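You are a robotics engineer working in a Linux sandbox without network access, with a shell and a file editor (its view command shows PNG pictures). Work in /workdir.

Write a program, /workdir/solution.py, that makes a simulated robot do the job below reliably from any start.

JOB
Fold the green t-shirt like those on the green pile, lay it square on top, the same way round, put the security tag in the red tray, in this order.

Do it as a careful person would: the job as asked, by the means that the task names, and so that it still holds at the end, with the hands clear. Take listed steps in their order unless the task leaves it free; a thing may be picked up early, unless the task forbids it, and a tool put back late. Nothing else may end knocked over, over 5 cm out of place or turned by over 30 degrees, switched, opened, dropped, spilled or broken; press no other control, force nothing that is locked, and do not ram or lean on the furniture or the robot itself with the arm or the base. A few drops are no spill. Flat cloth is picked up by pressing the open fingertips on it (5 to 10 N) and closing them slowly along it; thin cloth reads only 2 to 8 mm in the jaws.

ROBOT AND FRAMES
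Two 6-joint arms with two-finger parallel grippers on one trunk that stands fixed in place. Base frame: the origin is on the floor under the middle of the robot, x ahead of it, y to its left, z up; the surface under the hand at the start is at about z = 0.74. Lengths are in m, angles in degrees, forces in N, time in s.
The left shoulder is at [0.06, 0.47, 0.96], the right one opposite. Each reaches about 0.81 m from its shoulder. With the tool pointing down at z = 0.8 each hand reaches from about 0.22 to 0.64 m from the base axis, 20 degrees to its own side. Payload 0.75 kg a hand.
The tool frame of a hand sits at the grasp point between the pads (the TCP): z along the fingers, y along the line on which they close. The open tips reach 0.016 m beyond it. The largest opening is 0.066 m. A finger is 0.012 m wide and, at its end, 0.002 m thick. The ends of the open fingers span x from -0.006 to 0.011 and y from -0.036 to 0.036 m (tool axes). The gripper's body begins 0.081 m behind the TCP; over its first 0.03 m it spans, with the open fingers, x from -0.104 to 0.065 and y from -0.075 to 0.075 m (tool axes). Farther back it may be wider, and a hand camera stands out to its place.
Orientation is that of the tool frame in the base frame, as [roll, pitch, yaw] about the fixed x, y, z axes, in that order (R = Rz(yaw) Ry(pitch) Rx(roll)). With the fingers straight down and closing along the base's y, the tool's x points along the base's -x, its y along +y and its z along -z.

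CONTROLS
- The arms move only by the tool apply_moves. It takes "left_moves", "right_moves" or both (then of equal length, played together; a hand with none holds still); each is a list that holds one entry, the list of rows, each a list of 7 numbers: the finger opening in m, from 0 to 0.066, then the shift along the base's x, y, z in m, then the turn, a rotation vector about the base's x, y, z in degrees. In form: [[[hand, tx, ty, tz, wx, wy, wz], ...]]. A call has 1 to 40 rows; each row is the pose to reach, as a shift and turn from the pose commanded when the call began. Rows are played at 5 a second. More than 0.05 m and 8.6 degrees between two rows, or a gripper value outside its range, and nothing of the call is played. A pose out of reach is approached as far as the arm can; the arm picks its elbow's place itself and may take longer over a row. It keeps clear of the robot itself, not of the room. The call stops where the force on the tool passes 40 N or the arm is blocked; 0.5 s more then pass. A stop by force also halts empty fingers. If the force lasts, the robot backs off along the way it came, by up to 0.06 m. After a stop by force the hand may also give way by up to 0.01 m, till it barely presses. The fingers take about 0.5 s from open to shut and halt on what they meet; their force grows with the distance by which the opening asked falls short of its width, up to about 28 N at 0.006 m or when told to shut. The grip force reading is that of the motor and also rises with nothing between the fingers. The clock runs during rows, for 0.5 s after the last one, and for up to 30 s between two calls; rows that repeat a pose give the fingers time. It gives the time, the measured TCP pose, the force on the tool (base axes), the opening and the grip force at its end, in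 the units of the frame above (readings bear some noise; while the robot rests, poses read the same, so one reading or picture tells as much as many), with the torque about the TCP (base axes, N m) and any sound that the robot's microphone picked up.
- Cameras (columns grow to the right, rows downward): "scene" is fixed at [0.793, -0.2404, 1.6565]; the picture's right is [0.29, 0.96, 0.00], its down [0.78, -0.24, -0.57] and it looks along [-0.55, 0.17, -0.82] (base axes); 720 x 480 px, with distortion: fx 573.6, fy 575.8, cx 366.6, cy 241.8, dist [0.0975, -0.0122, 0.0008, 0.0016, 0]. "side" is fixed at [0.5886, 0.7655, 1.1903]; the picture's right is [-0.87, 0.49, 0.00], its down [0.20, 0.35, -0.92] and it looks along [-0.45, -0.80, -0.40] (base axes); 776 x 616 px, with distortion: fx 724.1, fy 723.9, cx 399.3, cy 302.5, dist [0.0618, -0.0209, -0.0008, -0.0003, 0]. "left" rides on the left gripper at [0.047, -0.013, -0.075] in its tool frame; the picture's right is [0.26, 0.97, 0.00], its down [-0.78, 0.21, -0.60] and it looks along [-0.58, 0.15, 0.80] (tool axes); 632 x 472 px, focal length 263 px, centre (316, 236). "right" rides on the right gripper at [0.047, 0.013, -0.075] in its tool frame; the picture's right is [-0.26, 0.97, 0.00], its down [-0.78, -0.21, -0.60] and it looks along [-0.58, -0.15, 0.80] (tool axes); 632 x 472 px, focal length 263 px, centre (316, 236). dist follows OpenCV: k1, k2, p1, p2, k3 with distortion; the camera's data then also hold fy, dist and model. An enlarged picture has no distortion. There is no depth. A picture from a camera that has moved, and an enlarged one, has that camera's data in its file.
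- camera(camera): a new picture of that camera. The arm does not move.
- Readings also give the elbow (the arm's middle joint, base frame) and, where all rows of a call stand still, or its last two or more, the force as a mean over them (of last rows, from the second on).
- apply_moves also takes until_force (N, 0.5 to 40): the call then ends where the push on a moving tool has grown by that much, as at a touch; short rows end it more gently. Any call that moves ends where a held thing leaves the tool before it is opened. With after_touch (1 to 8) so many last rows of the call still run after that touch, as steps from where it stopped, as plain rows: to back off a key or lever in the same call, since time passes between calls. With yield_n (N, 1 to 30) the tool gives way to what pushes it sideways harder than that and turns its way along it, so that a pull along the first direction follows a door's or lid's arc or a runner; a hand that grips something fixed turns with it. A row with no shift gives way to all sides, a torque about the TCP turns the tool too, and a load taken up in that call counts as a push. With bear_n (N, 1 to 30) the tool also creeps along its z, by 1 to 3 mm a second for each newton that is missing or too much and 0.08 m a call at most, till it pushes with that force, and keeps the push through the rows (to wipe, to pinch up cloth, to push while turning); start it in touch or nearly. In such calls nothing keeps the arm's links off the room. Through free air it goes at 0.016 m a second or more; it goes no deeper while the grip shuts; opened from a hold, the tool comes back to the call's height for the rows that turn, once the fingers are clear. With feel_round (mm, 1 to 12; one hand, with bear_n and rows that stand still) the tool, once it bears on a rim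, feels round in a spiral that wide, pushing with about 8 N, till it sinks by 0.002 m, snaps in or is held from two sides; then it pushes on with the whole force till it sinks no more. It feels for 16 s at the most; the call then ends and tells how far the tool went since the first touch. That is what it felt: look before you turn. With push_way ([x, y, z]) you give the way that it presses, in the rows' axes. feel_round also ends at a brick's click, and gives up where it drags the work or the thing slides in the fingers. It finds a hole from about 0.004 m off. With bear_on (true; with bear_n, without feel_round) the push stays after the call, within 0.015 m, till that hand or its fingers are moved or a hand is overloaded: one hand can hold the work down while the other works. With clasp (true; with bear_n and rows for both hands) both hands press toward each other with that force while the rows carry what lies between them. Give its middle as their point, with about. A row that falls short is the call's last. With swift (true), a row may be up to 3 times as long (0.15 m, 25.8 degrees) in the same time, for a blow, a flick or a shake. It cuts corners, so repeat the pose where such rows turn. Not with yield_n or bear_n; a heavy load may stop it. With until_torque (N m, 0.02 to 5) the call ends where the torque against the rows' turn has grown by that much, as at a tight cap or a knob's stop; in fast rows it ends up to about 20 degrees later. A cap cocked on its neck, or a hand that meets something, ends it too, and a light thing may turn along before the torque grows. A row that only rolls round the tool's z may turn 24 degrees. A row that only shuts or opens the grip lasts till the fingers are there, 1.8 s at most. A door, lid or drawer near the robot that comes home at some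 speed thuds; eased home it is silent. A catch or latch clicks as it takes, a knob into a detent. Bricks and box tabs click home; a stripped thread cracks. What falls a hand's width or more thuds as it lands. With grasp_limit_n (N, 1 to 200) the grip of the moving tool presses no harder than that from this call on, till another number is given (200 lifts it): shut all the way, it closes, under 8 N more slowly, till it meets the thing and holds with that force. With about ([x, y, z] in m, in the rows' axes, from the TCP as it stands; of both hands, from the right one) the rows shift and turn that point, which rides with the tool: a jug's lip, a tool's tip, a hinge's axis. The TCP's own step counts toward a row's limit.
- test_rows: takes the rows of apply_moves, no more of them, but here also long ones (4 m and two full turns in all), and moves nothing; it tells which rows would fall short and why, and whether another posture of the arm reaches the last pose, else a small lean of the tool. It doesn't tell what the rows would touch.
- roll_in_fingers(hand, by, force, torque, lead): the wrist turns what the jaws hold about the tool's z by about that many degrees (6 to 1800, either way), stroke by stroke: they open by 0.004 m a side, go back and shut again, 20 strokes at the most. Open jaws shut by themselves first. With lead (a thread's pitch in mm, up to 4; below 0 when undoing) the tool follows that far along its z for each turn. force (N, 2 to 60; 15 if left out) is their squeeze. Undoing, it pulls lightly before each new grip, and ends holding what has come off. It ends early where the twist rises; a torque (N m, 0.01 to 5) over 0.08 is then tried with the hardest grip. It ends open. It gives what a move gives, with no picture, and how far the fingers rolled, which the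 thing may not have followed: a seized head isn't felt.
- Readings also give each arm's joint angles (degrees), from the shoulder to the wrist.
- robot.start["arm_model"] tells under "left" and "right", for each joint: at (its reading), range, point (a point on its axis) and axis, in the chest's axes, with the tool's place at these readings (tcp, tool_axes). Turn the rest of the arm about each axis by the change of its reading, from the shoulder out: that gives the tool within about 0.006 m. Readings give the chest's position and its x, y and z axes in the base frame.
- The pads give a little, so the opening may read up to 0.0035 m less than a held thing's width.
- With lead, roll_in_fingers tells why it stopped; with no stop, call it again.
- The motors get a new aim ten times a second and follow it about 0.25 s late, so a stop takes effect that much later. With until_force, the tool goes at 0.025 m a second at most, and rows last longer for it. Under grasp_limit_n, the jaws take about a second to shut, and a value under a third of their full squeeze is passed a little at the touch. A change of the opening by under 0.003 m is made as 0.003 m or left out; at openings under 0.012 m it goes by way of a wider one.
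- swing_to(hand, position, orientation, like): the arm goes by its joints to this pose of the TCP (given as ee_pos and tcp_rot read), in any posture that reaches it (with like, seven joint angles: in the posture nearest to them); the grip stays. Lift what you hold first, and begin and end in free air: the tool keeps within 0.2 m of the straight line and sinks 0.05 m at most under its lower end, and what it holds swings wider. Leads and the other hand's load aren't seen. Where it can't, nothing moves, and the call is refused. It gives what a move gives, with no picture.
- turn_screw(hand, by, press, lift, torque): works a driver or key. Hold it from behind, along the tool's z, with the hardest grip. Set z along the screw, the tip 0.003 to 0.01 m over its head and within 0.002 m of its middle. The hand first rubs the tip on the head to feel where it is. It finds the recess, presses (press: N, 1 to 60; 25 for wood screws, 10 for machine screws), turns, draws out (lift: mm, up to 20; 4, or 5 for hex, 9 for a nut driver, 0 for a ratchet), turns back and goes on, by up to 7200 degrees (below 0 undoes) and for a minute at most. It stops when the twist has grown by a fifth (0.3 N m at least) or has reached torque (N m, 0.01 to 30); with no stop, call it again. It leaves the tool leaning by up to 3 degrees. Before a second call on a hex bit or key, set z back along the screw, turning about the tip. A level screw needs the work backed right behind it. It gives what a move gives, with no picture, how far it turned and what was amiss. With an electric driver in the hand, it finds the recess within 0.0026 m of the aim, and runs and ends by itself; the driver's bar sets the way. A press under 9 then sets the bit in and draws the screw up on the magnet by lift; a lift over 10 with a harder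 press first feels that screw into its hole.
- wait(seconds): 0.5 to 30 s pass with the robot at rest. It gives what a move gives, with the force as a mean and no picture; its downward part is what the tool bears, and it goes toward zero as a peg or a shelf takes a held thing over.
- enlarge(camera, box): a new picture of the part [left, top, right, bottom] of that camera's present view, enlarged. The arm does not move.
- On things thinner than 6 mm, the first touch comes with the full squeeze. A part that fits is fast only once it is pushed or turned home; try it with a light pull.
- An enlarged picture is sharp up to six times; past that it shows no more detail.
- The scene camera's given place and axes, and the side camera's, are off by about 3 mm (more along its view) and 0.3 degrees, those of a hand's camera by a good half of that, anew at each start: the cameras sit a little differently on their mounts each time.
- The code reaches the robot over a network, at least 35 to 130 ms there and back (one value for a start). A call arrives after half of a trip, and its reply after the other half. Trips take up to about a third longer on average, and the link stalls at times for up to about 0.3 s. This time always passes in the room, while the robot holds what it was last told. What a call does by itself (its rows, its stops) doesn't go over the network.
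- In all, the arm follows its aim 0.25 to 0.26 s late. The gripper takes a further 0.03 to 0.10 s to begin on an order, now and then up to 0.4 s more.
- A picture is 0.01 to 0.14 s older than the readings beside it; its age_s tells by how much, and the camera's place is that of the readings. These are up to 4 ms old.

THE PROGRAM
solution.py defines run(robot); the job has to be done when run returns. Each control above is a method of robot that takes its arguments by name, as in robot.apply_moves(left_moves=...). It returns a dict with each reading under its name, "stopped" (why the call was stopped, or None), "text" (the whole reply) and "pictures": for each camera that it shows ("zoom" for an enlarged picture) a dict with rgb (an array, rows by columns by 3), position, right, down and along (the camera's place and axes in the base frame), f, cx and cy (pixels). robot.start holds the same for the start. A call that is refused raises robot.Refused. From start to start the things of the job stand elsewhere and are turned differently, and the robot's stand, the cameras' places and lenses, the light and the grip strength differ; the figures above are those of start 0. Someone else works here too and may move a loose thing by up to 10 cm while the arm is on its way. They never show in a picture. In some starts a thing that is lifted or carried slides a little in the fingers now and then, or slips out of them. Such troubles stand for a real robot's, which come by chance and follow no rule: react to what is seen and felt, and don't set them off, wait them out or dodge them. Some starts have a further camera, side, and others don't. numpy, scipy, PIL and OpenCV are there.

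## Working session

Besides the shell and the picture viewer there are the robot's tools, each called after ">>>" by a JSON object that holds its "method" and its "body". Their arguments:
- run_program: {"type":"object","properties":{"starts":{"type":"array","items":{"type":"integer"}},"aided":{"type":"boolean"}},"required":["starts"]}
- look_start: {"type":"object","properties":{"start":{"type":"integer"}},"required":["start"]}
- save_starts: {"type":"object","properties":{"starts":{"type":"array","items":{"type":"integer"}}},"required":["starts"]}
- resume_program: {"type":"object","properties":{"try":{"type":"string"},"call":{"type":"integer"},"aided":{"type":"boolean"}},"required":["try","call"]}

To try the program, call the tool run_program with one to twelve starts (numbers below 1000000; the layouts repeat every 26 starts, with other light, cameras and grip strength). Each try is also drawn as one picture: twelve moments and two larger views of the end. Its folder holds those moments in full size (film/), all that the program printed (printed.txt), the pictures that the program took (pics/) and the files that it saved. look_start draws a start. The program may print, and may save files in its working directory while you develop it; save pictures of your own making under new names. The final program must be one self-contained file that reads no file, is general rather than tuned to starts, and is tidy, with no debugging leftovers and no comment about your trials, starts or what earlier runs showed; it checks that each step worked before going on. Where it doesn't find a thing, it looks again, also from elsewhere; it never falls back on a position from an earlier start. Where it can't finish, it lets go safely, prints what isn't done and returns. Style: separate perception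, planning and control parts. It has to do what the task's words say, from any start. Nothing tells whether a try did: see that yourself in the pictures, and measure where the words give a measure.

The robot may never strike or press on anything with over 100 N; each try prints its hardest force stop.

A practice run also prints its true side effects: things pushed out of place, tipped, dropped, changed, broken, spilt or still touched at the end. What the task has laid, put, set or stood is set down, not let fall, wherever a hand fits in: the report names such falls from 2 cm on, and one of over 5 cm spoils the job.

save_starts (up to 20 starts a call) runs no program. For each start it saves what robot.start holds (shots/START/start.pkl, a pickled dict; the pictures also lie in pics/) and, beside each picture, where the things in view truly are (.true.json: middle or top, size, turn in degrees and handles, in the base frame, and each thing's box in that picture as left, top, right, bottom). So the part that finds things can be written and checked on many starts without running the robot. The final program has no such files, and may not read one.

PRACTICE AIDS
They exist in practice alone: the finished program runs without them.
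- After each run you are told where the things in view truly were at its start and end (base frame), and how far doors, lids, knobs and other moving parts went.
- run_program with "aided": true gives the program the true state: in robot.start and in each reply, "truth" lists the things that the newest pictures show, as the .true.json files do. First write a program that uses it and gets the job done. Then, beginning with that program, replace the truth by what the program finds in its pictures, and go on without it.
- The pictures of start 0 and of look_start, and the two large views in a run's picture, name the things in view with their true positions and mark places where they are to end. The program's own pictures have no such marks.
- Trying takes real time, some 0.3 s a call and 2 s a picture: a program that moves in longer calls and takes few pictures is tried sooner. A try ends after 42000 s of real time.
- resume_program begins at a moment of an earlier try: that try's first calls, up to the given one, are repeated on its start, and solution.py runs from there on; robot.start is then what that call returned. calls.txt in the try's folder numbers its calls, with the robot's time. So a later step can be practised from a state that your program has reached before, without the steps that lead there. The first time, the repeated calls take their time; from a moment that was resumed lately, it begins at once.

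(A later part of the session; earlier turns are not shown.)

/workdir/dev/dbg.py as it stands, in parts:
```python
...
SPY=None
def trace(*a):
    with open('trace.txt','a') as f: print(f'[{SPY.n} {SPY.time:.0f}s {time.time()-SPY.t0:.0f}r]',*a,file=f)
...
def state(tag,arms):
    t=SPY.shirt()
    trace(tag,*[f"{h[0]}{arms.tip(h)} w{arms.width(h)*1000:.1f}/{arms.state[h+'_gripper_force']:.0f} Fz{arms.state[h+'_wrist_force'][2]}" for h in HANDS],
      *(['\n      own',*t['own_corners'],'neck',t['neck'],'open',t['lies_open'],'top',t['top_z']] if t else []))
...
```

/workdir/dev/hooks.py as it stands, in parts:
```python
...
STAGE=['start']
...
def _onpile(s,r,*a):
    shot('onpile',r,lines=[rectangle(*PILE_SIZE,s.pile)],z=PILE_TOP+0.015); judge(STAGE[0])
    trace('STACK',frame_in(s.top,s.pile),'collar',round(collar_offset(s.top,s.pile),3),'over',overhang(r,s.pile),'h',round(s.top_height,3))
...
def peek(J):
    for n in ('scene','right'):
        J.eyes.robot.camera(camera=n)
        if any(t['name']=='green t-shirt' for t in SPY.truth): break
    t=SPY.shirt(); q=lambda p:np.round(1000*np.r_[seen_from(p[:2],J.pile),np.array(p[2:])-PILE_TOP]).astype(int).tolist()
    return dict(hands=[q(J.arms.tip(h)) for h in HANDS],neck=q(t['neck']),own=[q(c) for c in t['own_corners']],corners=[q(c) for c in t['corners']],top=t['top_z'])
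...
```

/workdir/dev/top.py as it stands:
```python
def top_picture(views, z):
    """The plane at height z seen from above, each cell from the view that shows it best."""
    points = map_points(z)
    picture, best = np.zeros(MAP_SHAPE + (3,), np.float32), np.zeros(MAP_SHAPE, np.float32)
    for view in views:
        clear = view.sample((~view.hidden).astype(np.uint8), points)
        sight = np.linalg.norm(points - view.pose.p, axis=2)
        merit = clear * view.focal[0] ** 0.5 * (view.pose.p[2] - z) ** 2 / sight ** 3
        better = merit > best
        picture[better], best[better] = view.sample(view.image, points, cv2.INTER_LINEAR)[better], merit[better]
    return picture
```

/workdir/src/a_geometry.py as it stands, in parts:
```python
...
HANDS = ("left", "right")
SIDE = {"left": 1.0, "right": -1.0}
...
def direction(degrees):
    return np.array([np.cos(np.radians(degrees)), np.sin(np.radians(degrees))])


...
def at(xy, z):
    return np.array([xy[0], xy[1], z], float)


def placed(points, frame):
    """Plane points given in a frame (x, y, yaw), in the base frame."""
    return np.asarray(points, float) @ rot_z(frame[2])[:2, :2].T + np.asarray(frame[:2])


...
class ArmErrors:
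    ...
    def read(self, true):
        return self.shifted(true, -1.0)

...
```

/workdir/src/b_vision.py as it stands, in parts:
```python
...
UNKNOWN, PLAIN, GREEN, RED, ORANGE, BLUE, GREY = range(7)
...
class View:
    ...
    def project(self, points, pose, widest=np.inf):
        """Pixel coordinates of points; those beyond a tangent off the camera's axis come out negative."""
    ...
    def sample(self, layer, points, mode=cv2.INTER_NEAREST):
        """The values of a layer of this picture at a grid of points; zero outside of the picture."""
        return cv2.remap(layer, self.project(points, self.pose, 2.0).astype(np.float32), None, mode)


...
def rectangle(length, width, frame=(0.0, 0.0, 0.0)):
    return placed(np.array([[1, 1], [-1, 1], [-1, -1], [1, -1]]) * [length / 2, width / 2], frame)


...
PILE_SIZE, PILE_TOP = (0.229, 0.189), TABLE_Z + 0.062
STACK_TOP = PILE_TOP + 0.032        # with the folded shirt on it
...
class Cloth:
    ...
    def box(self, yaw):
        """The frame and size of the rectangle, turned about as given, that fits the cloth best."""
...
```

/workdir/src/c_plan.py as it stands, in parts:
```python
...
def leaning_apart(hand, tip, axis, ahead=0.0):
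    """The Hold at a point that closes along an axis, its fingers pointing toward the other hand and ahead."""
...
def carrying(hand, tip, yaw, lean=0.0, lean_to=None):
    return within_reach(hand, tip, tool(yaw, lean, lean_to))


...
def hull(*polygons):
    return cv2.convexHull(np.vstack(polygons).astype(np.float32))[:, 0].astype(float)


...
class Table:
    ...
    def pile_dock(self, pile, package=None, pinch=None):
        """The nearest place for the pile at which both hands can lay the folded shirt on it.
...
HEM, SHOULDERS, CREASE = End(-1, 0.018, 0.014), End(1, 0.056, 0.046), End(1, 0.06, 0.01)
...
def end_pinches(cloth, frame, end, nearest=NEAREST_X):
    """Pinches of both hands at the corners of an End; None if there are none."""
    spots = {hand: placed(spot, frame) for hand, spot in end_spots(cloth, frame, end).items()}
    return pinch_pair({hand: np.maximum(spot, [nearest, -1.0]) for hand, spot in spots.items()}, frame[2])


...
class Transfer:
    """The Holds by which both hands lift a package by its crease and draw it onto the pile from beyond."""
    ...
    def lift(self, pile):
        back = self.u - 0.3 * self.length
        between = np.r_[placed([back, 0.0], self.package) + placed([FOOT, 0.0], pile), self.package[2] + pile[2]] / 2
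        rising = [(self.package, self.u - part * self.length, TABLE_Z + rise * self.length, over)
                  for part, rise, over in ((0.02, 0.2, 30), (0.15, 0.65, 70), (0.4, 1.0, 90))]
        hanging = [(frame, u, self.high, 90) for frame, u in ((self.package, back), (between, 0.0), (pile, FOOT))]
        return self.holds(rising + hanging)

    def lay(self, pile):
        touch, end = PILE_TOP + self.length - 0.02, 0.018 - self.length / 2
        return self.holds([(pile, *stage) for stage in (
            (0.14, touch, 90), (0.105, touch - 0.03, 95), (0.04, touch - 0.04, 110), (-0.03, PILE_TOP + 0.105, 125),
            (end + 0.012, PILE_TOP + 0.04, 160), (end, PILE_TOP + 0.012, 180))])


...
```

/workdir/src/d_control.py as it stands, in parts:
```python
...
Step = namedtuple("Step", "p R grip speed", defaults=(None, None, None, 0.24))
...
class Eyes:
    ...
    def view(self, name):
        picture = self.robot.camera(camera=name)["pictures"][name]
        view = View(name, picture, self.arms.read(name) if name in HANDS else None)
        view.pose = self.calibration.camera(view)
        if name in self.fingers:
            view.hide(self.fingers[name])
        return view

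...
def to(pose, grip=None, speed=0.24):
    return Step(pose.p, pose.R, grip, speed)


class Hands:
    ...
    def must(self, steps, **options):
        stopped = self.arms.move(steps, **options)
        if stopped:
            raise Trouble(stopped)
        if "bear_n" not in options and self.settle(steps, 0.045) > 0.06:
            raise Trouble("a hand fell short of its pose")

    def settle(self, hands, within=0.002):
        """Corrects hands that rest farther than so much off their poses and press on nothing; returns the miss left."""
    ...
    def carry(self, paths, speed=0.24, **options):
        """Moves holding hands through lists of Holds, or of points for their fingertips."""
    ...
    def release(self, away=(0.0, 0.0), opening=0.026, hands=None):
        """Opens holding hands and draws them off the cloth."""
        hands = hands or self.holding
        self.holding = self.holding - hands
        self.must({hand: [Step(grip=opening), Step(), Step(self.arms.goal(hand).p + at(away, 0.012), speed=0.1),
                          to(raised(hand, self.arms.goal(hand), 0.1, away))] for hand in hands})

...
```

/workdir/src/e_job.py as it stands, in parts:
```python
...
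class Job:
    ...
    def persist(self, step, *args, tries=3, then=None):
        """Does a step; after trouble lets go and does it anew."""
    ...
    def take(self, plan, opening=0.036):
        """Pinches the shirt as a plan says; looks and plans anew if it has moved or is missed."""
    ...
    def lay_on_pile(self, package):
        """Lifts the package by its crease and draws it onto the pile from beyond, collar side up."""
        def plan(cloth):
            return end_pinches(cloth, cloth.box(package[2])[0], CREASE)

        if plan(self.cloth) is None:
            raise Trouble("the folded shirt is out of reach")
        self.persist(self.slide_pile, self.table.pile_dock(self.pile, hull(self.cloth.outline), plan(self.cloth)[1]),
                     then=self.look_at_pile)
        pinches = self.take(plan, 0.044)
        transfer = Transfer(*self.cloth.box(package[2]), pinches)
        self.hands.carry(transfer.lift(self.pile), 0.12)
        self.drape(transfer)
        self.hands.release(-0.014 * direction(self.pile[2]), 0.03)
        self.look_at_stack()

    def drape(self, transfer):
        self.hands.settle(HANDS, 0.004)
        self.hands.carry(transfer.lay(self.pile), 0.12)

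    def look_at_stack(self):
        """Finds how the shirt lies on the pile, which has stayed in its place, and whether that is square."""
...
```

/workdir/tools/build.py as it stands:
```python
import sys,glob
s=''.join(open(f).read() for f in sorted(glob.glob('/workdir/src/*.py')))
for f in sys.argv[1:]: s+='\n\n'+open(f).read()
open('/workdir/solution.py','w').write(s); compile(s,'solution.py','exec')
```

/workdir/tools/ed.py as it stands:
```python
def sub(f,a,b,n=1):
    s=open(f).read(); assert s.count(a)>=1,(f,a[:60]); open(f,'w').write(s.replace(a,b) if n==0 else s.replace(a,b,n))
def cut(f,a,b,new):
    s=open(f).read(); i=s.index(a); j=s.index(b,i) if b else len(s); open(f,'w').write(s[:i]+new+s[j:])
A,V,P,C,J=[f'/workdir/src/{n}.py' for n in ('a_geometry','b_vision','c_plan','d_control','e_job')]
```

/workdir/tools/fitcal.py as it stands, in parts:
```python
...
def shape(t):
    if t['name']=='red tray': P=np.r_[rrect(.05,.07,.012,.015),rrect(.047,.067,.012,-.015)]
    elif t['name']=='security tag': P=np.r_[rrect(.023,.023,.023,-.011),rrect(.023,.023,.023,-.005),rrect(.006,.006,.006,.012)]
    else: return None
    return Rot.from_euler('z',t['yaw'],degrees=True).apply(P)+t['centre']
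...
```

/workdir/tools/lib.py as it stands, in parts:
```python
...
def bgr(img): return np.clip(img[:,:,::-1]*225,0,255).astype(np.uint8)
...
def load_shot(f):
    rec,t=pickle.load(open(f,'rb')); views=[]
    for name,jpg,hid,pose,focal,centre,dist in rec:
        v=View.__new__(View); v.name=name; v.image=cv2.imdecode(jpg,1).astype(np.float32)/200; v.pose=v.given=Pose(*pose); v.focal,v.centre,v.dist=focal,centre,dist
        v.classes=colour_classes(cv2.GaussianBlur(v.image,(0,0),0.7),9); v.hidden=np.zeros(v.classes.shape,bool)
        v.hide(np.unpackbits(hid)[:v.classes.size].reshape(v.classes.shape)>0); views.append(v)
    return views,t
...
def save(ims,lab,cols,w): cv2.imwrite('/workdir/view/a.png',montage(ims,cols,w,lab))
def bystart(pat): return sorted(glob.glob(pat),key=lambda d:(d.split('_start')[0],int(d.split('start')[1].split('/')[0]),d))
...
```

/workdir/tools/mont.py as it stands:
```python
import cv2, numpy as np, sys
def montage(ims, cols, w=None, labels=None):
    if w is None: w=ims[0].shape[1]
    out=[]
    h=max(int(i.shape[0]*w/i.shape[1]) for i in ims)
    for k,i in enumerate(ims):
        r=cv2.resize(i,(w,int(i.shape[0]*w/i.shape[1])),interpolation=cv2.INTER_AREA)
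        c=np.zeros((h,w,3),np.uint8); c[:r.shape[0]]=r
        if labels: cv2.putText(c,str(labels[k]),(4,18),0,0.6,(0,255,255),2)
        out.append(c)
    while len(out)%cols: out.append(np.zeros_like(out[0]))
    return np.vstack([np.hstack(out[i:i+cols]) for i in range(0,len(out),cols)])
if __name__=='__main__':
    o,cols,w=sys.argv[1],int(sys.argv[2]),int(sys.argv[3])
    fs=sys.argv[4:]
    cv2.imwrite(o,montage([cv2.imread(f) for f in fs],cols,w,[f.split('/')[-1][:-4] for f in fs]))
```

```bash
cd /workdir && python3 tools/res.py runs/033_start319/s214_lay_on_pile.st runs/033_start324/s214_lay_on_pile.st runs/033_start313/s236_lay_on_pile.st && cat > dev/x2.py <<'EOF'
def zoom(J,tag,r=0.15):
    v=J.eyes.view('side'); P=np.array([at(p,z) for p in rectangle(2*r,0.22,J.pile) for z in (0.75,0.87)])
    q=v.project(P,v.pose); q=q[0] if isinstance(q,tuple) else q
    h,w=v.image.shape[:2]; lo=np.maximum(q.min(0),0); hi=np.minimum(q.max(0),[w,h])
    im=J.eyes.robot.enlarge(camera='side',box=[int(x) for x in (*lo,*hi)])['pictures']['zoom']['rgb']
    cv2.imwrite(f'z{SPY.n:03d}_{tag}.png',np.asarray(im)[:,:,::-1])
def lay_x(self,package):
    def plan(cloth): return end_pinches(cloth, cloth.box(package[2])[0], CREASE._replace(inset=X['inset']))
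    self.persist(self.slide_pile, self.table.pile_dock(self.pile, hull(self.cloth.outline), plan(self.cloth)[1]),then=self.look_at_pile)
    pinches = self.take(plan, X['opening'])
    transfer = Transfer(*self.cloth.box(package[2]), pinches)
    self.hands.carry(transfer.lift(self.pile), 0.12)
    self.drape(transfer); zoom(self,'held')
    X['release'](self,transfer)
    zoom(self,'laid')
    self.look_at_stack()
def experiment(J,package):
    STAGE[0]='drape'; lay_x(J,package)
    print([l for l in open('trace.txt') if 'JUDGE' in l][-1].split('corners')[1])
def rel0(J,T): J.hands.release(-0.014 * direction(J.pile[2]), 0.03)
def rel1(J,T):
    J.hands.settle(HANDS,0.006); state('settled',J.arms); zoom(J,'settled')
    J.hands.must({h:[Step(grip=0.03),Step()] for h in HANDS}); zoom(J,'open')
    J.hands.release(-0.03 * direction(J.pile[2]), 0.03)
EOF
echo "X=dict(inset=0.01,opening=0.044,release=rel1)" > dev/xv.py
cat > tools/bx.sh <<'EOF'
cd /workdir && python3 tools/build.py dev/top.py dev/dbg.py dev/hooks.py dev/state.py dev/resume.py dev/x2.py dev/xv.py
EOF
sh tools/bx.sh; sed -n '/    def project/,/    def rays/p' src/b_vision.py
```

```text
    def project(self, points, pose, widest=np.inf):
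        """Pixel coordinates of points; those beyond a tangent off the camera's axis come out negative."""
        local = (np.asarray(points) - pose.p) @ pose.R
        xy = local[..., :2] / np.maximum(local[..., 2:], 1e-3)
        r2 = (xy ** 2).sum(-1, keepdims=True)
        if self.dist.any():
            k1, k2, p1, p2 = self.dist[:4]
            xy = xy * (1 + k1 * r2 + k2 * r2 ** 2 + 2 * (xy @ [p2, p1])[..., None]) + r2 * [p2, p1]
        return np.where(r2 < widest ** 2, xy * self.focal + self.centre - 0.5, -99.0)

    def rays(self, pixels):
```

>>> {"method": "resume_program", "body": {"try": "033_start319", "call": 214, "aided": true}}

```text
start 319: the program ran to its end; ended at 392 s after 39 calls; force stops 0; side effects: gt pile was pushed out of place; picture: runs/034_start319/film.png
truly, at the start (base frame, m): green t-shirt middle [0.425, -0.086, 0.768], its own corners (two of the hem, then the upper outer ends) [[0.463, -0.154, 0.742], [0.385, -0.098, 0.741], [0.501, -0.042, 0.741], [0.475, -0.08, 0.776]], the middle of its top edge [0.467, -0.069, 0.769], 22% lying open; security tag middle [0.281, -0.292, 0.751], turned 52.0 degrees; red tray top [0.403, 0.283, 0.744], turned 98.0 degrees; folded green t-shirt middle [0.5, -0.465, 0.792], turned -74.0 degrees; red tray middle [0.403, 0.283, 0.755], turned -82.0 degrees; folded green t-shirt middle [0.506, -0.469, 0.771], turned -73.0 degrees; folded green t-shirt middle [0.51, -0.46, 0.75], turned -75.0 degrees
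truly, at the end (base frame, m): green t-shirt middle [0.409, -0.223, 0.815], its own corners (two of the hem, then the upper outer ends) [[0.474, -0.153, 0.811], [0.498, -0.251, 0.81], [0.438, -0.181, 0.82], [0.453, -0.134, 0.817]], the middle of its top edge [0.531, -0.219, 0.804], 30% lying open; security tag middle [0.296, -0.544, 0.751], turned 52.0 degrees; red tray top [0.337, 0.395, 0.744], turned 90.0 degrees; folded green t-shirt middle [0.421, -0.223, 0.792], turned -74.0 degrees; red tray middle [0.337, 0.395, 0.755], turned -90.0 degrees; folded green t-shirt middle [0.427, -0.228, 0.771], turned -73.0 degrees; folded green t-shirt middle [0.431, -0.219, 0.75], turned -76.0 degrees
 [[-109, 88], [-118, -82], [83, -112], [107, 83]] neck [107, -26] own [[70, 53], [66, -48], [28, 36], [55, 77]] top 0.839 open 0.3
```

```bash
cd /workdir; cat > tools/zs.py <<'EOF'
"""zs.py RUNS w: zooms and the last overhead of resumed tries"""
import sys; exec(open('/workdir/tools/lib.py').read())
w=int(sys.argv[2]); ims=[];lab=[]; only=sys.argv[3].split(',') if len(sys.argv)>3 else None
def fit(im):
    h=int(w*0.62); s=min(w/im.shape[1],h/im.shape[0]); im=cv2.resize(im,None,fx=s,fy=s,interpolation=cv2.INTER_AREA); o=np.zeros((h,w,3),np.uint8); o[:im.shape[0],:im.shape[1]]=im[:h,:w]; return o
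for d in sum([bystart(f'/workdir/runs/{r}'+('' if 'start' in r else '_*')) for r in sys.argv[1].split(',')],[]):
    for f in sorted(glob.glob(d+'/z*.png')):
        if only and f.split('_')[-1][:-4] not in only: continue
        ims.append(fit((255*(cv2.imread(f)/255.)**0.75).astype(np.uint8))); lab.append(d.split('/')[-1][:3]+' '+f.split('_')[-1][:-4])
    T=open(d+'/trace.txt').read(); pile=np.array(re.findall(r'JUDGE \w+ pile \[(.*?)\]',T)[-1].split(),float)
    views,t=load_shot(sorted(glob.glob(d+'/m*_onpile.pkl'))[-1]); h=int(w*0.62); S=0.4
    g=(np.indices((h,w)).transpose(1,2,0)[...,::-1]-[w/2,h/2])*[-S/w,S/w]; Pp=np.dstack([placed(g.reshape(-1,2),pile).reshape(h,w,2),np.full((h,w),0.818)])
    v=views[0]; im=v.sample(v.image,Pp,cv2.INTER_CUBIC); gl=np.median(im[v.sample(v.classes,Pp)==GREEN][:,1]); im=bgr((im/gl)**2*0.6).copy()
    cv2.rectangle(im,(int(w/2-0.1145*w/S),int(h/2-0.0945*w/S)),(int(w/2+0.1145*w/S),int(h/2+0.0945*w/S)),(0,0,255),1); ims.append(im); lab.append('')
save(ims,lab,min(len(ims),1800//w),w)
EOF
python3 tools/zs.py 034 600; grep "carried\|settled" runs/034_start319/trace.txt | cut -c1-140
```

```text
[16 371s 178r] carried l[ 0.543 -0.113  1.015] w5.0/20 Fz-2.0 r[ 0.585 -0.256  1.02 ] w6.8/14 Fz-3.2 
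[20 377s 232r] carried l[ 0.317 -0.17   0.834] w4.7/20 Fz3.2 r[ 0.345 -0.312  0.839] w6.8/14 Fz2.9 
[23 379s 249r] settled l[ 0.317 -0.174  0.817] w4.7/20 Fz6.1 r[ 0.348 -0.313  0.814] w6.8/14 Fz11.7 
```

View /workdir/view/a.png

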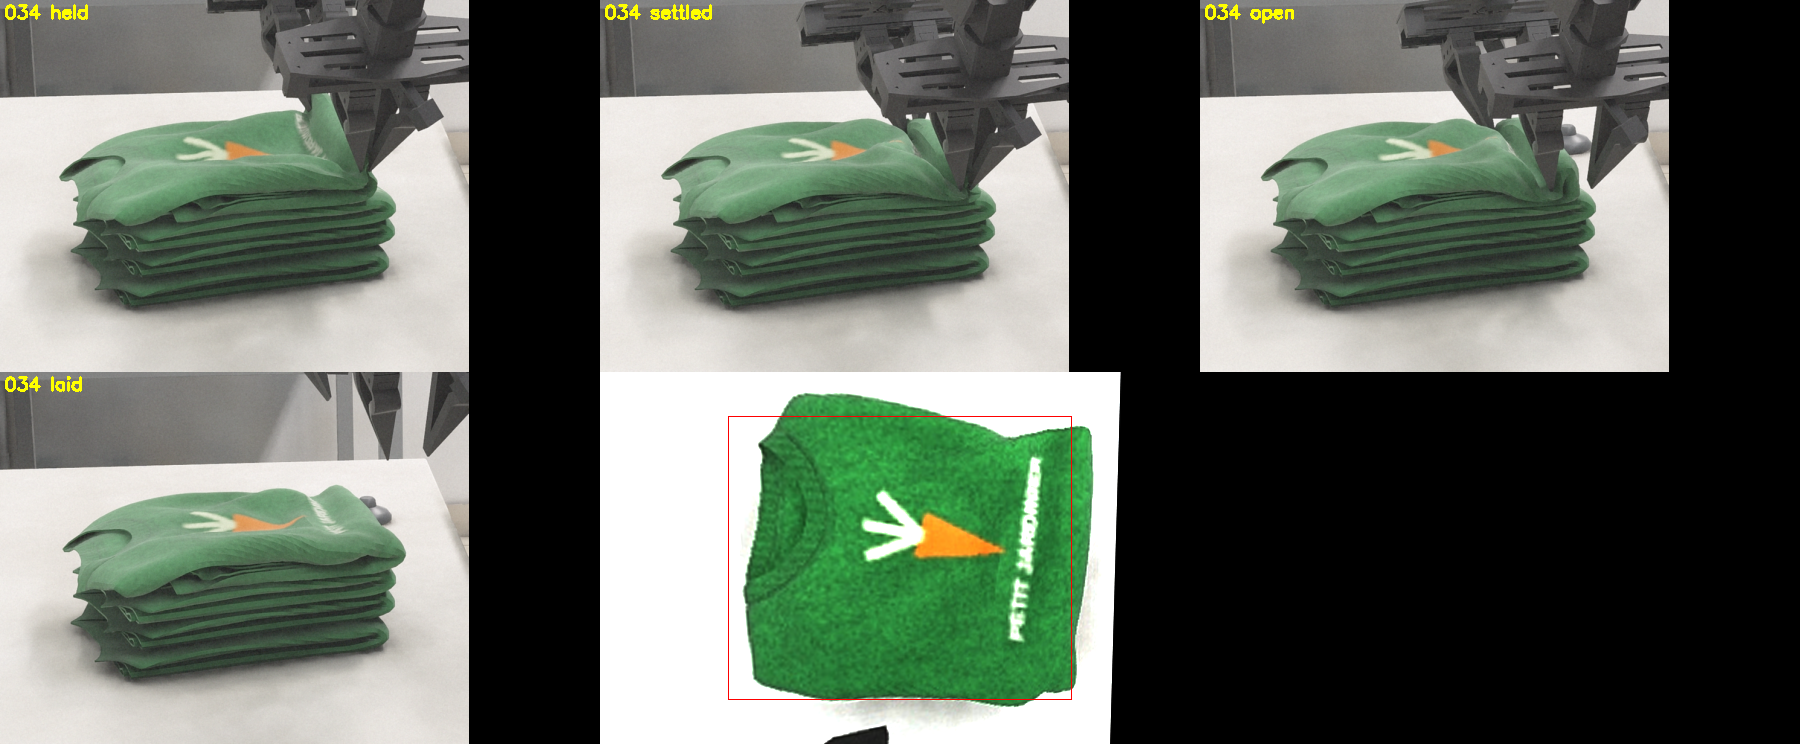

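```bash
cd /workdir && cat > dev/xv.py <<'EOF'
def rel2(J,T): J.hands.release(-0.034 * direction(J.pile[2]), 0.03)
X=dict(inset=0.01,opening=0.044,release=rel2)
EOF
sh tools/bx.sh
```

```text
(no output)
```

>>> {"method": "resume_program", "body": {"try": "033_start319", "call": 214, "aided": true}}

```text
start 319: the program ran to its end; ended at 389 s after 33 calls; force stops 0; side effects: gt pile was pushed out of place; picture: runs/035_start319/film.png
truly, at the start (base frame, m): green t-shirt middle [0.425, -0.086, 0.768], its own corners (two of the hem, then the upper outer ends) [[0.463, -0.154, 0.742], [0.385, -0.098, 0.741], [0.501, -0.042, 0.741], [0.475, -0.08, 0.776]], the middle of its top edge [0.467, -0.069, 0.769], 22% lying open; security tag middle [0.281, -0.292, 0.751], turned 52.0 degrees; red tray top [0.403, 0.283, 0.744], turned 98.0 degrees; folded green t-shirt middle [0.5, -0.465, 0.792], turned -74.0 degrees; red tray middle [0.403, 0.283, 0.755], turned -82.0 degrees; folded green t-shirt middle [0.506, -0.469, 0.771], turned -73.0 degrees; folded green t-shirt middle [0.51, -0.46, 0.75], turned -75.0 degrees
truly, at the end (base frame, m): green t-shirt middle [0.412, -0.22, 0.815], its own corners (two of the hem, then the upper outer ends) [[0.473, -0.149, 0.815], [0.511, -0.247, 0.808], [0.443, -0.177, 0.825], [0.446, -0.118, 0.82]], the middle of its top edge [0.53, -0.202, 0.804], 30% lying open; security tag middle [0.296, -0.544, 0.751], turned 52.0 degrees; red tray top [0.337, 0.395, 0.744], turned 90.0 degrees; folded green t-shirt middle [0.421, -0.222, 0.792], turned -74.0 degrees; red tray middle [0.337, 0.395, 0.755], turned -90.0 degrees; folded green t-shirt middle [0.427, -0.227, 0.771], turned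 -72.0 degrees; folded green t-shirt middle [0.431, -0.218, 0.75], turned -75.0 degrees
 [[-104, 92], [-112, -85], [100, -101], [100, 95]] neck [110, -11] own [[70, 56], [80, -49], [34, 37], [53, 93]] top 0.838 open 0.3
```

>>> {"method": "resume_program", "body": {"try": "033_start324", "call": 214, "aided": true}}

```text
start 324: the program ran to its end; ended at 376 s after 33 calls; force stops 0; side effects: gt pile was pushed out of place; picture: runs/036_start324/film.png
truly, at the start (base frame, m): green t-shirt middle [0.549, 0.164, 0.768], its own corners (two of the hem, then the upper outer ends) [[0.62, 0.132, 0.742], [0.524, 0.13, 0.741], [0.584, 0.244, 0.741], [0.586, 0.198, 0.776]], the middle of its top edge [0.573, 0.202, 0.769], 22% lying open; security tag middle [0.458, -0.169, 0.751], turned 29.0 degrees; red tray top [0.464, 0.42, 0.744], turned 76.0 degrees; folded green t-shirt middle [0.554, -0.339, 0.792], turned -72.0 degrees; folded green t-shirt middle [0.56, -0.345, 0.771], turned -71.0 degrees; folded green t-shirt middle [0.563, -0.335, 0.75], turned -74.0 degrees; red tray middle [0.464, 0.42, 0.755], turned -104.0 degrees
truly, at the end (base frame, m): green t-shirt middle [0.404, -0.218, 0.817], its own corners (two of the hem, then the upper outer ends) [[0.455, -0.151, 0.817], [0.489, -0.285, 0.812], [0.425, -0.173, 0.831], [0.454, -0.154, 0.818]], the middle of its top edge [0.532, -0.194, 0.804], 30% lying open; security tag middle [0.361, -0.528, 0.751], turned 29.0 degrees; red tray top [0.464, 0.42, 0.744], turned 76.0 degrees; folded green t-shirt middle [0.431, -0.213, 0.792], turned -72.0 degrees; folded green t-shirt middle [0.438, -0.219, 0.771], turned -71.0 degrees; red tray middle [0.464, 0.42, 0.755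], turned -104.0 degrees; folded green t-shirt middle [0.442, -0.209, 0.75], turned -73.0 degrees
 [[-108, 92], [-125, -70], [83, -101], [95, 85]] neck [102, -13] own [[42, 52], [33, -86], [7, 40], [40, 49]] top 0.845 open 0.3
```

>>> {"method": "resume_program", "body": {"try": "033_start313", "call": 236, "aided": true}}

```text
start 313: the program ran to its end; ended at 436 s after 33 calls; force stops 0; side effects: gt pile was pushed out of place; picture: runs/037_start313/film.png
truly, at the start (base frame, m): green t-shirt middle [0.404, 0.125, 0.768], its own corners (two of the hem, then the upper outer ends) [[0.428, 0.051, 0.742], [0.361, 0.121, 0.741], [0.486, 0.154, 0.741], [0.453, 0.122, 0.776]], the middle of its top edge [0.447, 0.133, 0.769], 22% lying open; security tag middle [0.366, -0.263, 0.751], turned 178.0 degrees; red tray top [0.413, 0.339, 0.744], turned 103.0 degrees; red tray middle [0.413, 0.339, 0.755], turned -77.0 degrees; folded green t-shirt middle [0.603, -0.305, 0.792], turned -116.0 degrees; folded green t-shirt middle [0.601, -0.309, 0.771], turned -115.0 degrees; folded green t-shirt middle [0.608, -0.305, 0.75], turned -118.0 degrees
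truly, at the end (base frame, m): green t-shirt middle [0.395, -0.164, 0.816], its own corners (two of the hem, then the upper outer ends) [[0.445, -0.076, 0.813], [0.436, -0.209, 0.813], [0.458, -0.141, 0.807], [0.437, -0.121, 0.812]], the middle of its top edge [0.525, -0.141, 0.804], 33% lying open; security tag middle [0.291, -0.407, 0.751], turned 178.0 degrees; red tray top [0.339, 0.391, 0.744], turned 90.0 degrees; folded green t-shirt middle [0.419, -0.166, 0.792], turned -78.0 degrees; red tray middle [0.339, 0.391, 0.755], turned -90.0 degrees; folded green t-shirt middle [0.425, -0.168, 0.771], turned -77.0 degrees; folded green t-shirt middle [0.43, -0.16, 0.75], turned -80.0 degrees
 [[-117, 100], [-125, -83], [92, -105], [97, 110]] neck [109, 2] own [[44, 83], [8, -46], [43, 16], [27, 40]] top 0.844 open 0.33
```

```bash
cd /workdir; python3 tools/zs.py 035,036,037 560
```

```text
(no output)
```

View /workdir/view/a.png

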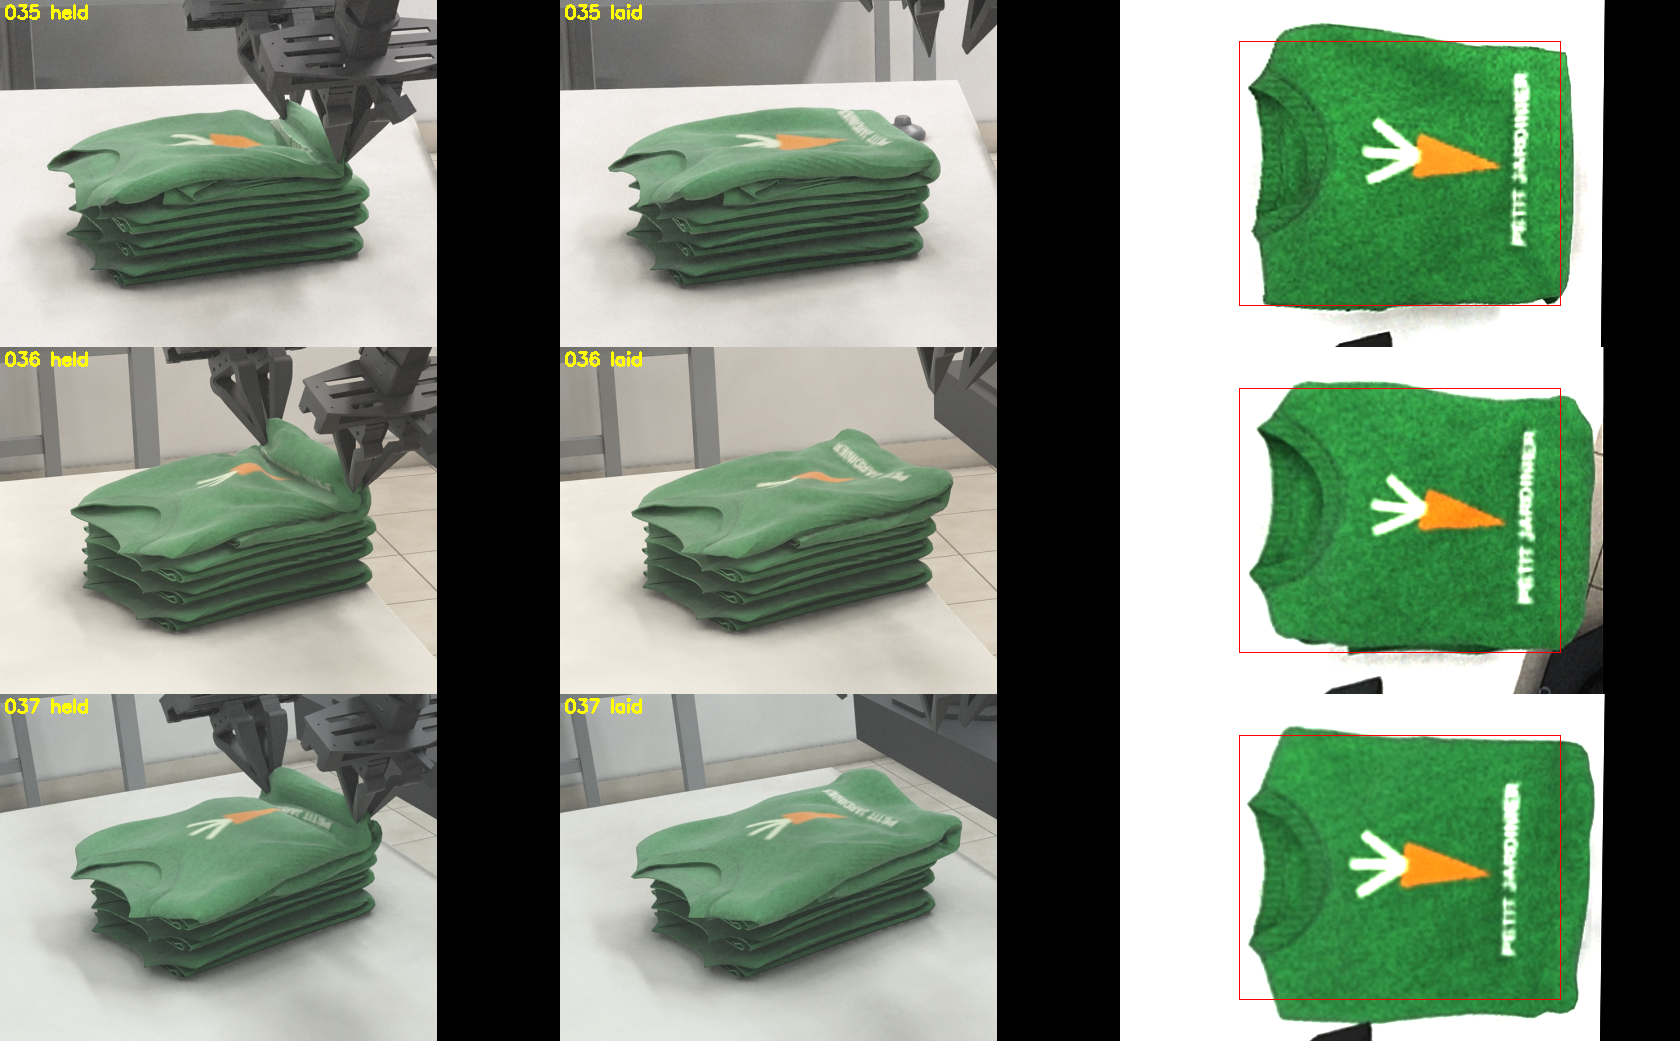

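```bash
cd /workdir && cat > /tmp/e2.py <<'EOF'
exec(open('/workdir/tools/ed.py').read())
sub(J,'''        self.hands.release(-0.014 * direction(self.pile[2]), 0.03)
''','''        # The fingers stroke over the end that they have held curled up.
        self.hands.release(-0.034 * direction(self.pile[2]), 0.03)
''')
sub(P,'0.018 - self.length / 2','0.026 - self.length / 2')
EOF
python3 /tmp/e2.py; cat > dev/xv.py <<'EOF'
def rel2(J,T):
    J.hands.release(-0.034 * direction(J.pile[2]), 0.03); zoom(J,'before'); print(peek(J)['top'])
    P=lambda z:{h:[to(carrying(h,*leaning_apart(h,at(placed([-0.092,SIDE[h]*0.058],J.pile),z),J.pile[2])),0.012,0.1)] for h in HANDS}
    J.hands.must(P(STACK_TOP+0.04)); J.hands.settle(HANDS,0.005); J.hands.must(P(PILE_TOP+0.01))
    J.hands.must({h:[Step()]*8 for h in HANDS},bear_n=6,push_way=[0,0,-1]); state('pat',J.arms)
    J.hands.must(P(STACK_TOP+0.08))
X=dict(inset=0.01,opening=0.044,release=rel2)
EOF
sh tools/bx.sh
```

```text
(no output)
```

>>> {"method": "resume_program", "body": {"try": "033_start324", "call": 214, "aided": true}}

```text
start 324: the program ran to its end; ended at 390 s after 41 calls; force stops 0; side effects: gt pile was pushed out of place; picture: runs/038_start324/film.png
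truly, at the start (base frame, m): green t-shirt middle [0.549, 0.164, 0.768], its own corners (two of the hem, then the upper outer ends) [[0.62, 0.132, 0.742], [0.524, 0.13, 0.741], [0.584, 0.244, 0.741], [0.586, 0.198, 0.776]], the middle of its top edge [0.573, 0.202, 0.769], 22% lying open; security tag middle [0.458, -0.169, 0.751], turned 29.0 degrees; red tray top [0.464, 0.42, 0.744], turned 76.0 degrees; folded green t-shirt middle [0.554, -0.339, 0.792], turned -72.0 degrees; folded green t-shirt middle [0.56, -0.345, 0.771], turned -71.0 degrees; folded green t-shirt middle [0.563, -0.335, 0.75], turned -74.0 degrees; red tray middle [0.464, 0.42, 0.755], turned -104.0 degrees
truly, at the end (base frame, m): green t-shirt middle [0.406, -0.216, 0.815], its own corners (two of the hem, then the upper outer ends) [[0.456, -0.141, 0.807], [0.486, -0.264, 0.805], [0.439, -0.18, 0.829], [0.457, -0.161, 0.812]], the middle of its top edge [0.54, -0.201, 0.804], 31% lying open; security tag middle [0.361, -0.528, 0.751], turned 29.0 degrees; red tray top [0.464, 0.42, 0.744], turned 76.0 degrees; folded green t-shirt middle [0.433, -0.212, 0.792], turned -72.0 degrees; folded green t-shirt middle [0.439, -0.218, 0.771], turned -71.0 degrees; red tray middle [0.464, 0.42, 0.755], turned -104.0 degrees; folded green t-shirt middle [0.443, -0.209, 0.75], turned -73.0 degrees
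0.851
 [[-126, 82], [-126, -71], [82, -109], [108, 69]] neck [105, -23] own [[44, 60], [34, -66], [16, 29], [39, 41]] top 0.838 open 0.31
```

>>> {"method": "resume_program", "body": {"try": "033_start313", "call": 236, "aided": true}}

```text
start 313: the program ran to its end; ended at 444 s after 41 calls; force stops 0; side effects: gt pile was pushed out of place; picture: runs/039_start313/film.png
truly, at the start (base frame, m): green t-shirt middle [0.404, 0.125, 0.768], its own corners (two of the hem, then the upper outer ends) [[0.428, 0.051, 0.742], [0.361, 0.121, 0.741], [0.486, 0.154, 0.741], [0.453, 0.122, 0.776]], the middle of its top edge [0.447, 0.133, 0.769], 22% lying open; security tag middle [0.366, -0.263, 0.751], turned 178.0 degrees; red tray top [0.413, 0.339, 0.744], turned 103.0 degrees; red tray middle [0.413, 0.339, 0.755], turned -77.0 degrees; folded green t-shirt middle [0.603, -0.305, 0.792], turned -116.0 degrees; folded green t-shirt middle [0.601, -0.309, 0.771], turned -115.0 degrees; folded green t-shirt middle [0.608, -0.305, 0.75], turned -118.0 degrees
truly, at the end (base frame, m): green t-shirt middle [0.409, -0.167, 0.815], its own corners (two of the hem, then the upper outer ends) [[0.474, -0.084, 0.812], [0.454, -0.235, 0.813], [0.484, -0.154, 0.804], [0.458, -0.111, 0.811]], the middle of its top edge [0.536, -0.156, 0.795], 33% lying open; security tag middle [0.291, -0.407, 0.751], turned 178.0 degrees; red tray top [0.339, 0.391, 0.744], turned 90.0 degrees; red tray middle [0.339, 0.391, 0.755], turned -90.0 degrees; folded green t-shirt middle [0.416, -0.168, 0.792], turned -78.0 degrees; folded green t-shirt middle [0.422, -0.169, 0.771], turned -77.0 degrees; folded green t-shirt middle [0.427, -0.162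, 0.75], turned -80.0 degrees
0.842
 [[-97, 103], [-121, -79], [98, -108], [114, 104]] neck [120, -13] own [[74, 70], [23, -73], [69, 0], [53, 47]] top 0.836 open 0.33
```

```bash
cd /workdir; python3 tools/zs.py 038,039 560 before,laid
```

```text
(no output)
```

View /workdir/view/a.png

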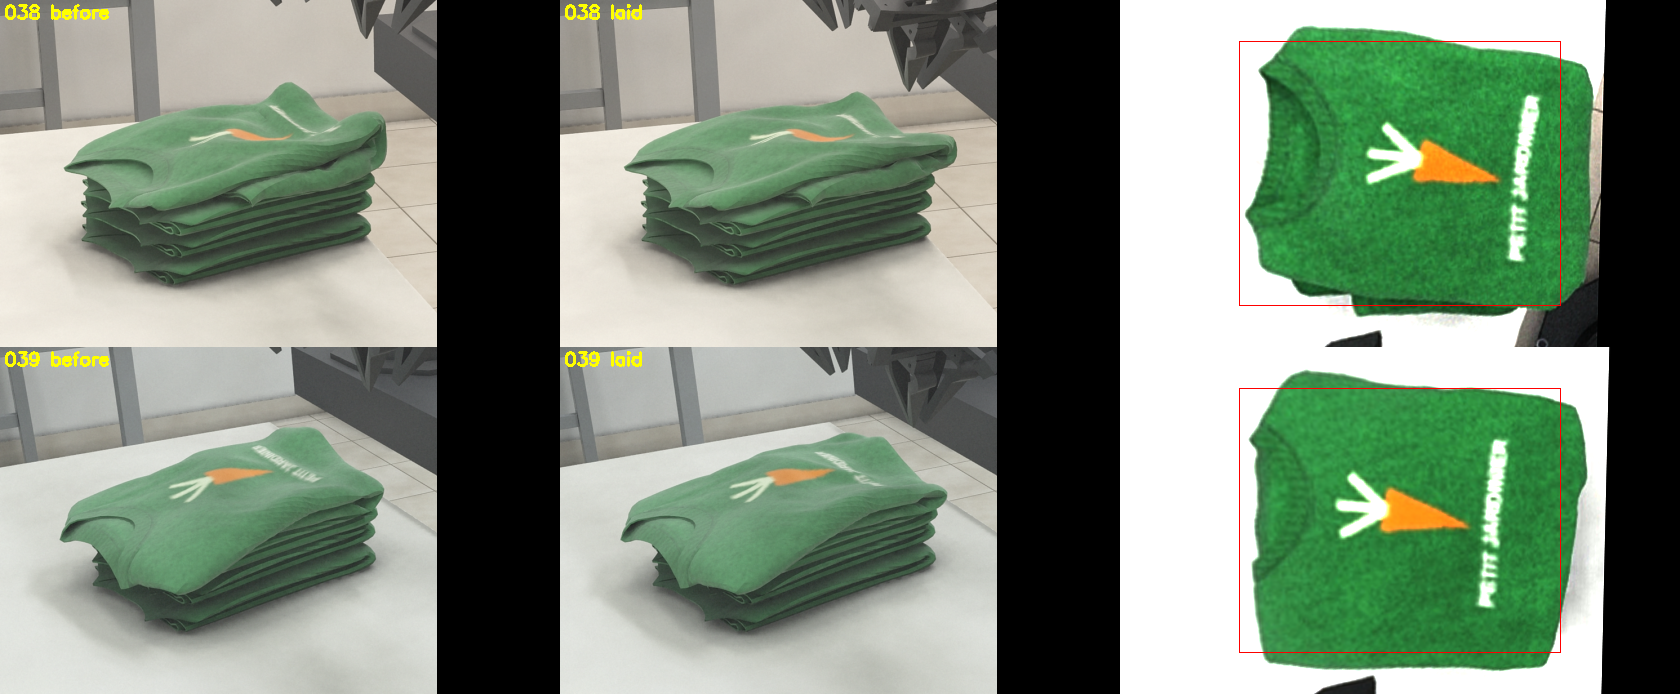

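```bash
cd /workdir && python3 tools/sleeves.py 033; head -3 tools/sleeves.py; grep "carried\|pat\|pinch" runs/039_start313/trace.txt | cut -c1-130; head -2 tools/first.py; python3 tools/first.py 033 318,319,313,324 300 6
```

```text
312 -422,146>+3,36 -424,-146>+5,-40 -119,174>+17,18 -117,-198>+20,4 W 175 175 147
313 -414,152>+4,33 -412,-145>+5,-39 -117,161>+14,30 -115,62>-9,33 -123,-186>+17,-5 W 180 180 152
314 -401,141>+3,44 -406,-142>+5,-42 -94,167>+16,26 -115,-173>+12,-20 -114,-40>-7,-35 W 180 197 173
315 -417,147>+3,37 -417,-146>+7,-38 -141,218>+17,-23 -115,-169>+15,-23 W 173 181 181
316 -411,146>+5,38 -403,-145>+3,-40 -125,178>+18,13 -113,-167>+11,-25 W 179 179 160
317 -414,147>+2,38 -419,-146>+5,-36 -148,218>+15,-24 -118,-182>+16,-8 W 174 177 164
318 -407,148>+3,36 -412,-145>+6,-38 -124,231>+18,-38 -119,-159>+13,-35 W 183 184 159
319 -413,139>+4,46 -421,-145>+5,-38 -127,225>+20,-35 -124,-154>+12,-43 W 187 187 161
320 -416,148>+2,37 -422,-147>+4,-37 -118,162>+14,30 -115,50>-5,33 -112,-182>+17,-10 W 169 190 164
321 -404,146>+6,38 -413,-147>+4,-40 -127,219>+16,-26 -122,-173>+15,-21 W 181 181 169
323 -416,145>+5,38 -426,-143>+3,-41 -122,179>+16,13 -116,-197>+16,3 W 179 181 161
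324 -417,137>+4,45 -412,-151>+4,-31 -138,228>+14,-34 -111,-184>+14,-12 W 171 181 171
"""sleeves.py RUN: per side fold: pinch -> goal in the shirt's frame; widths of the strip"""
import sys,re,glob,numpy as np
def sf(p,f):
[12 400s 20r] pinch left [0.493 0.138 0.74 ] -131 25 right [0.406 0.022 0.74 ] 49 25
[15 410s 131r] pinched True l[0.494 0.136 0.753] w7.3/13 Fz9.3 r[0.406 0.029 0.753] w4.7/30 Fz8.7 
[16 417s 197r] carried l[ 0.547 -0.067  1.023] w4.2/30 Fz-3.9 r[ 0.577 -0.211  1.035] w4.4/30 Fz-6.6 
[20 423s 258r] carried l[ 0.323 -0.105  0.839] w3.9/30 Fz3.6 r[ 0.341 -0.255  0.826] w4.4/30 Fz4.0 
[30 432s 331r] pat l[ 0.311 -0.133  0.816] w12.0/0 Fz9.2 r[ 0.338 -0.237  0.816] w12.2/0 Fz7.3 
"""first.py RUN starts w : first-pass top views from the last flat to the end of the side folds"""
import sys; exec(open('/workdir/tools/lib.py').read())
```

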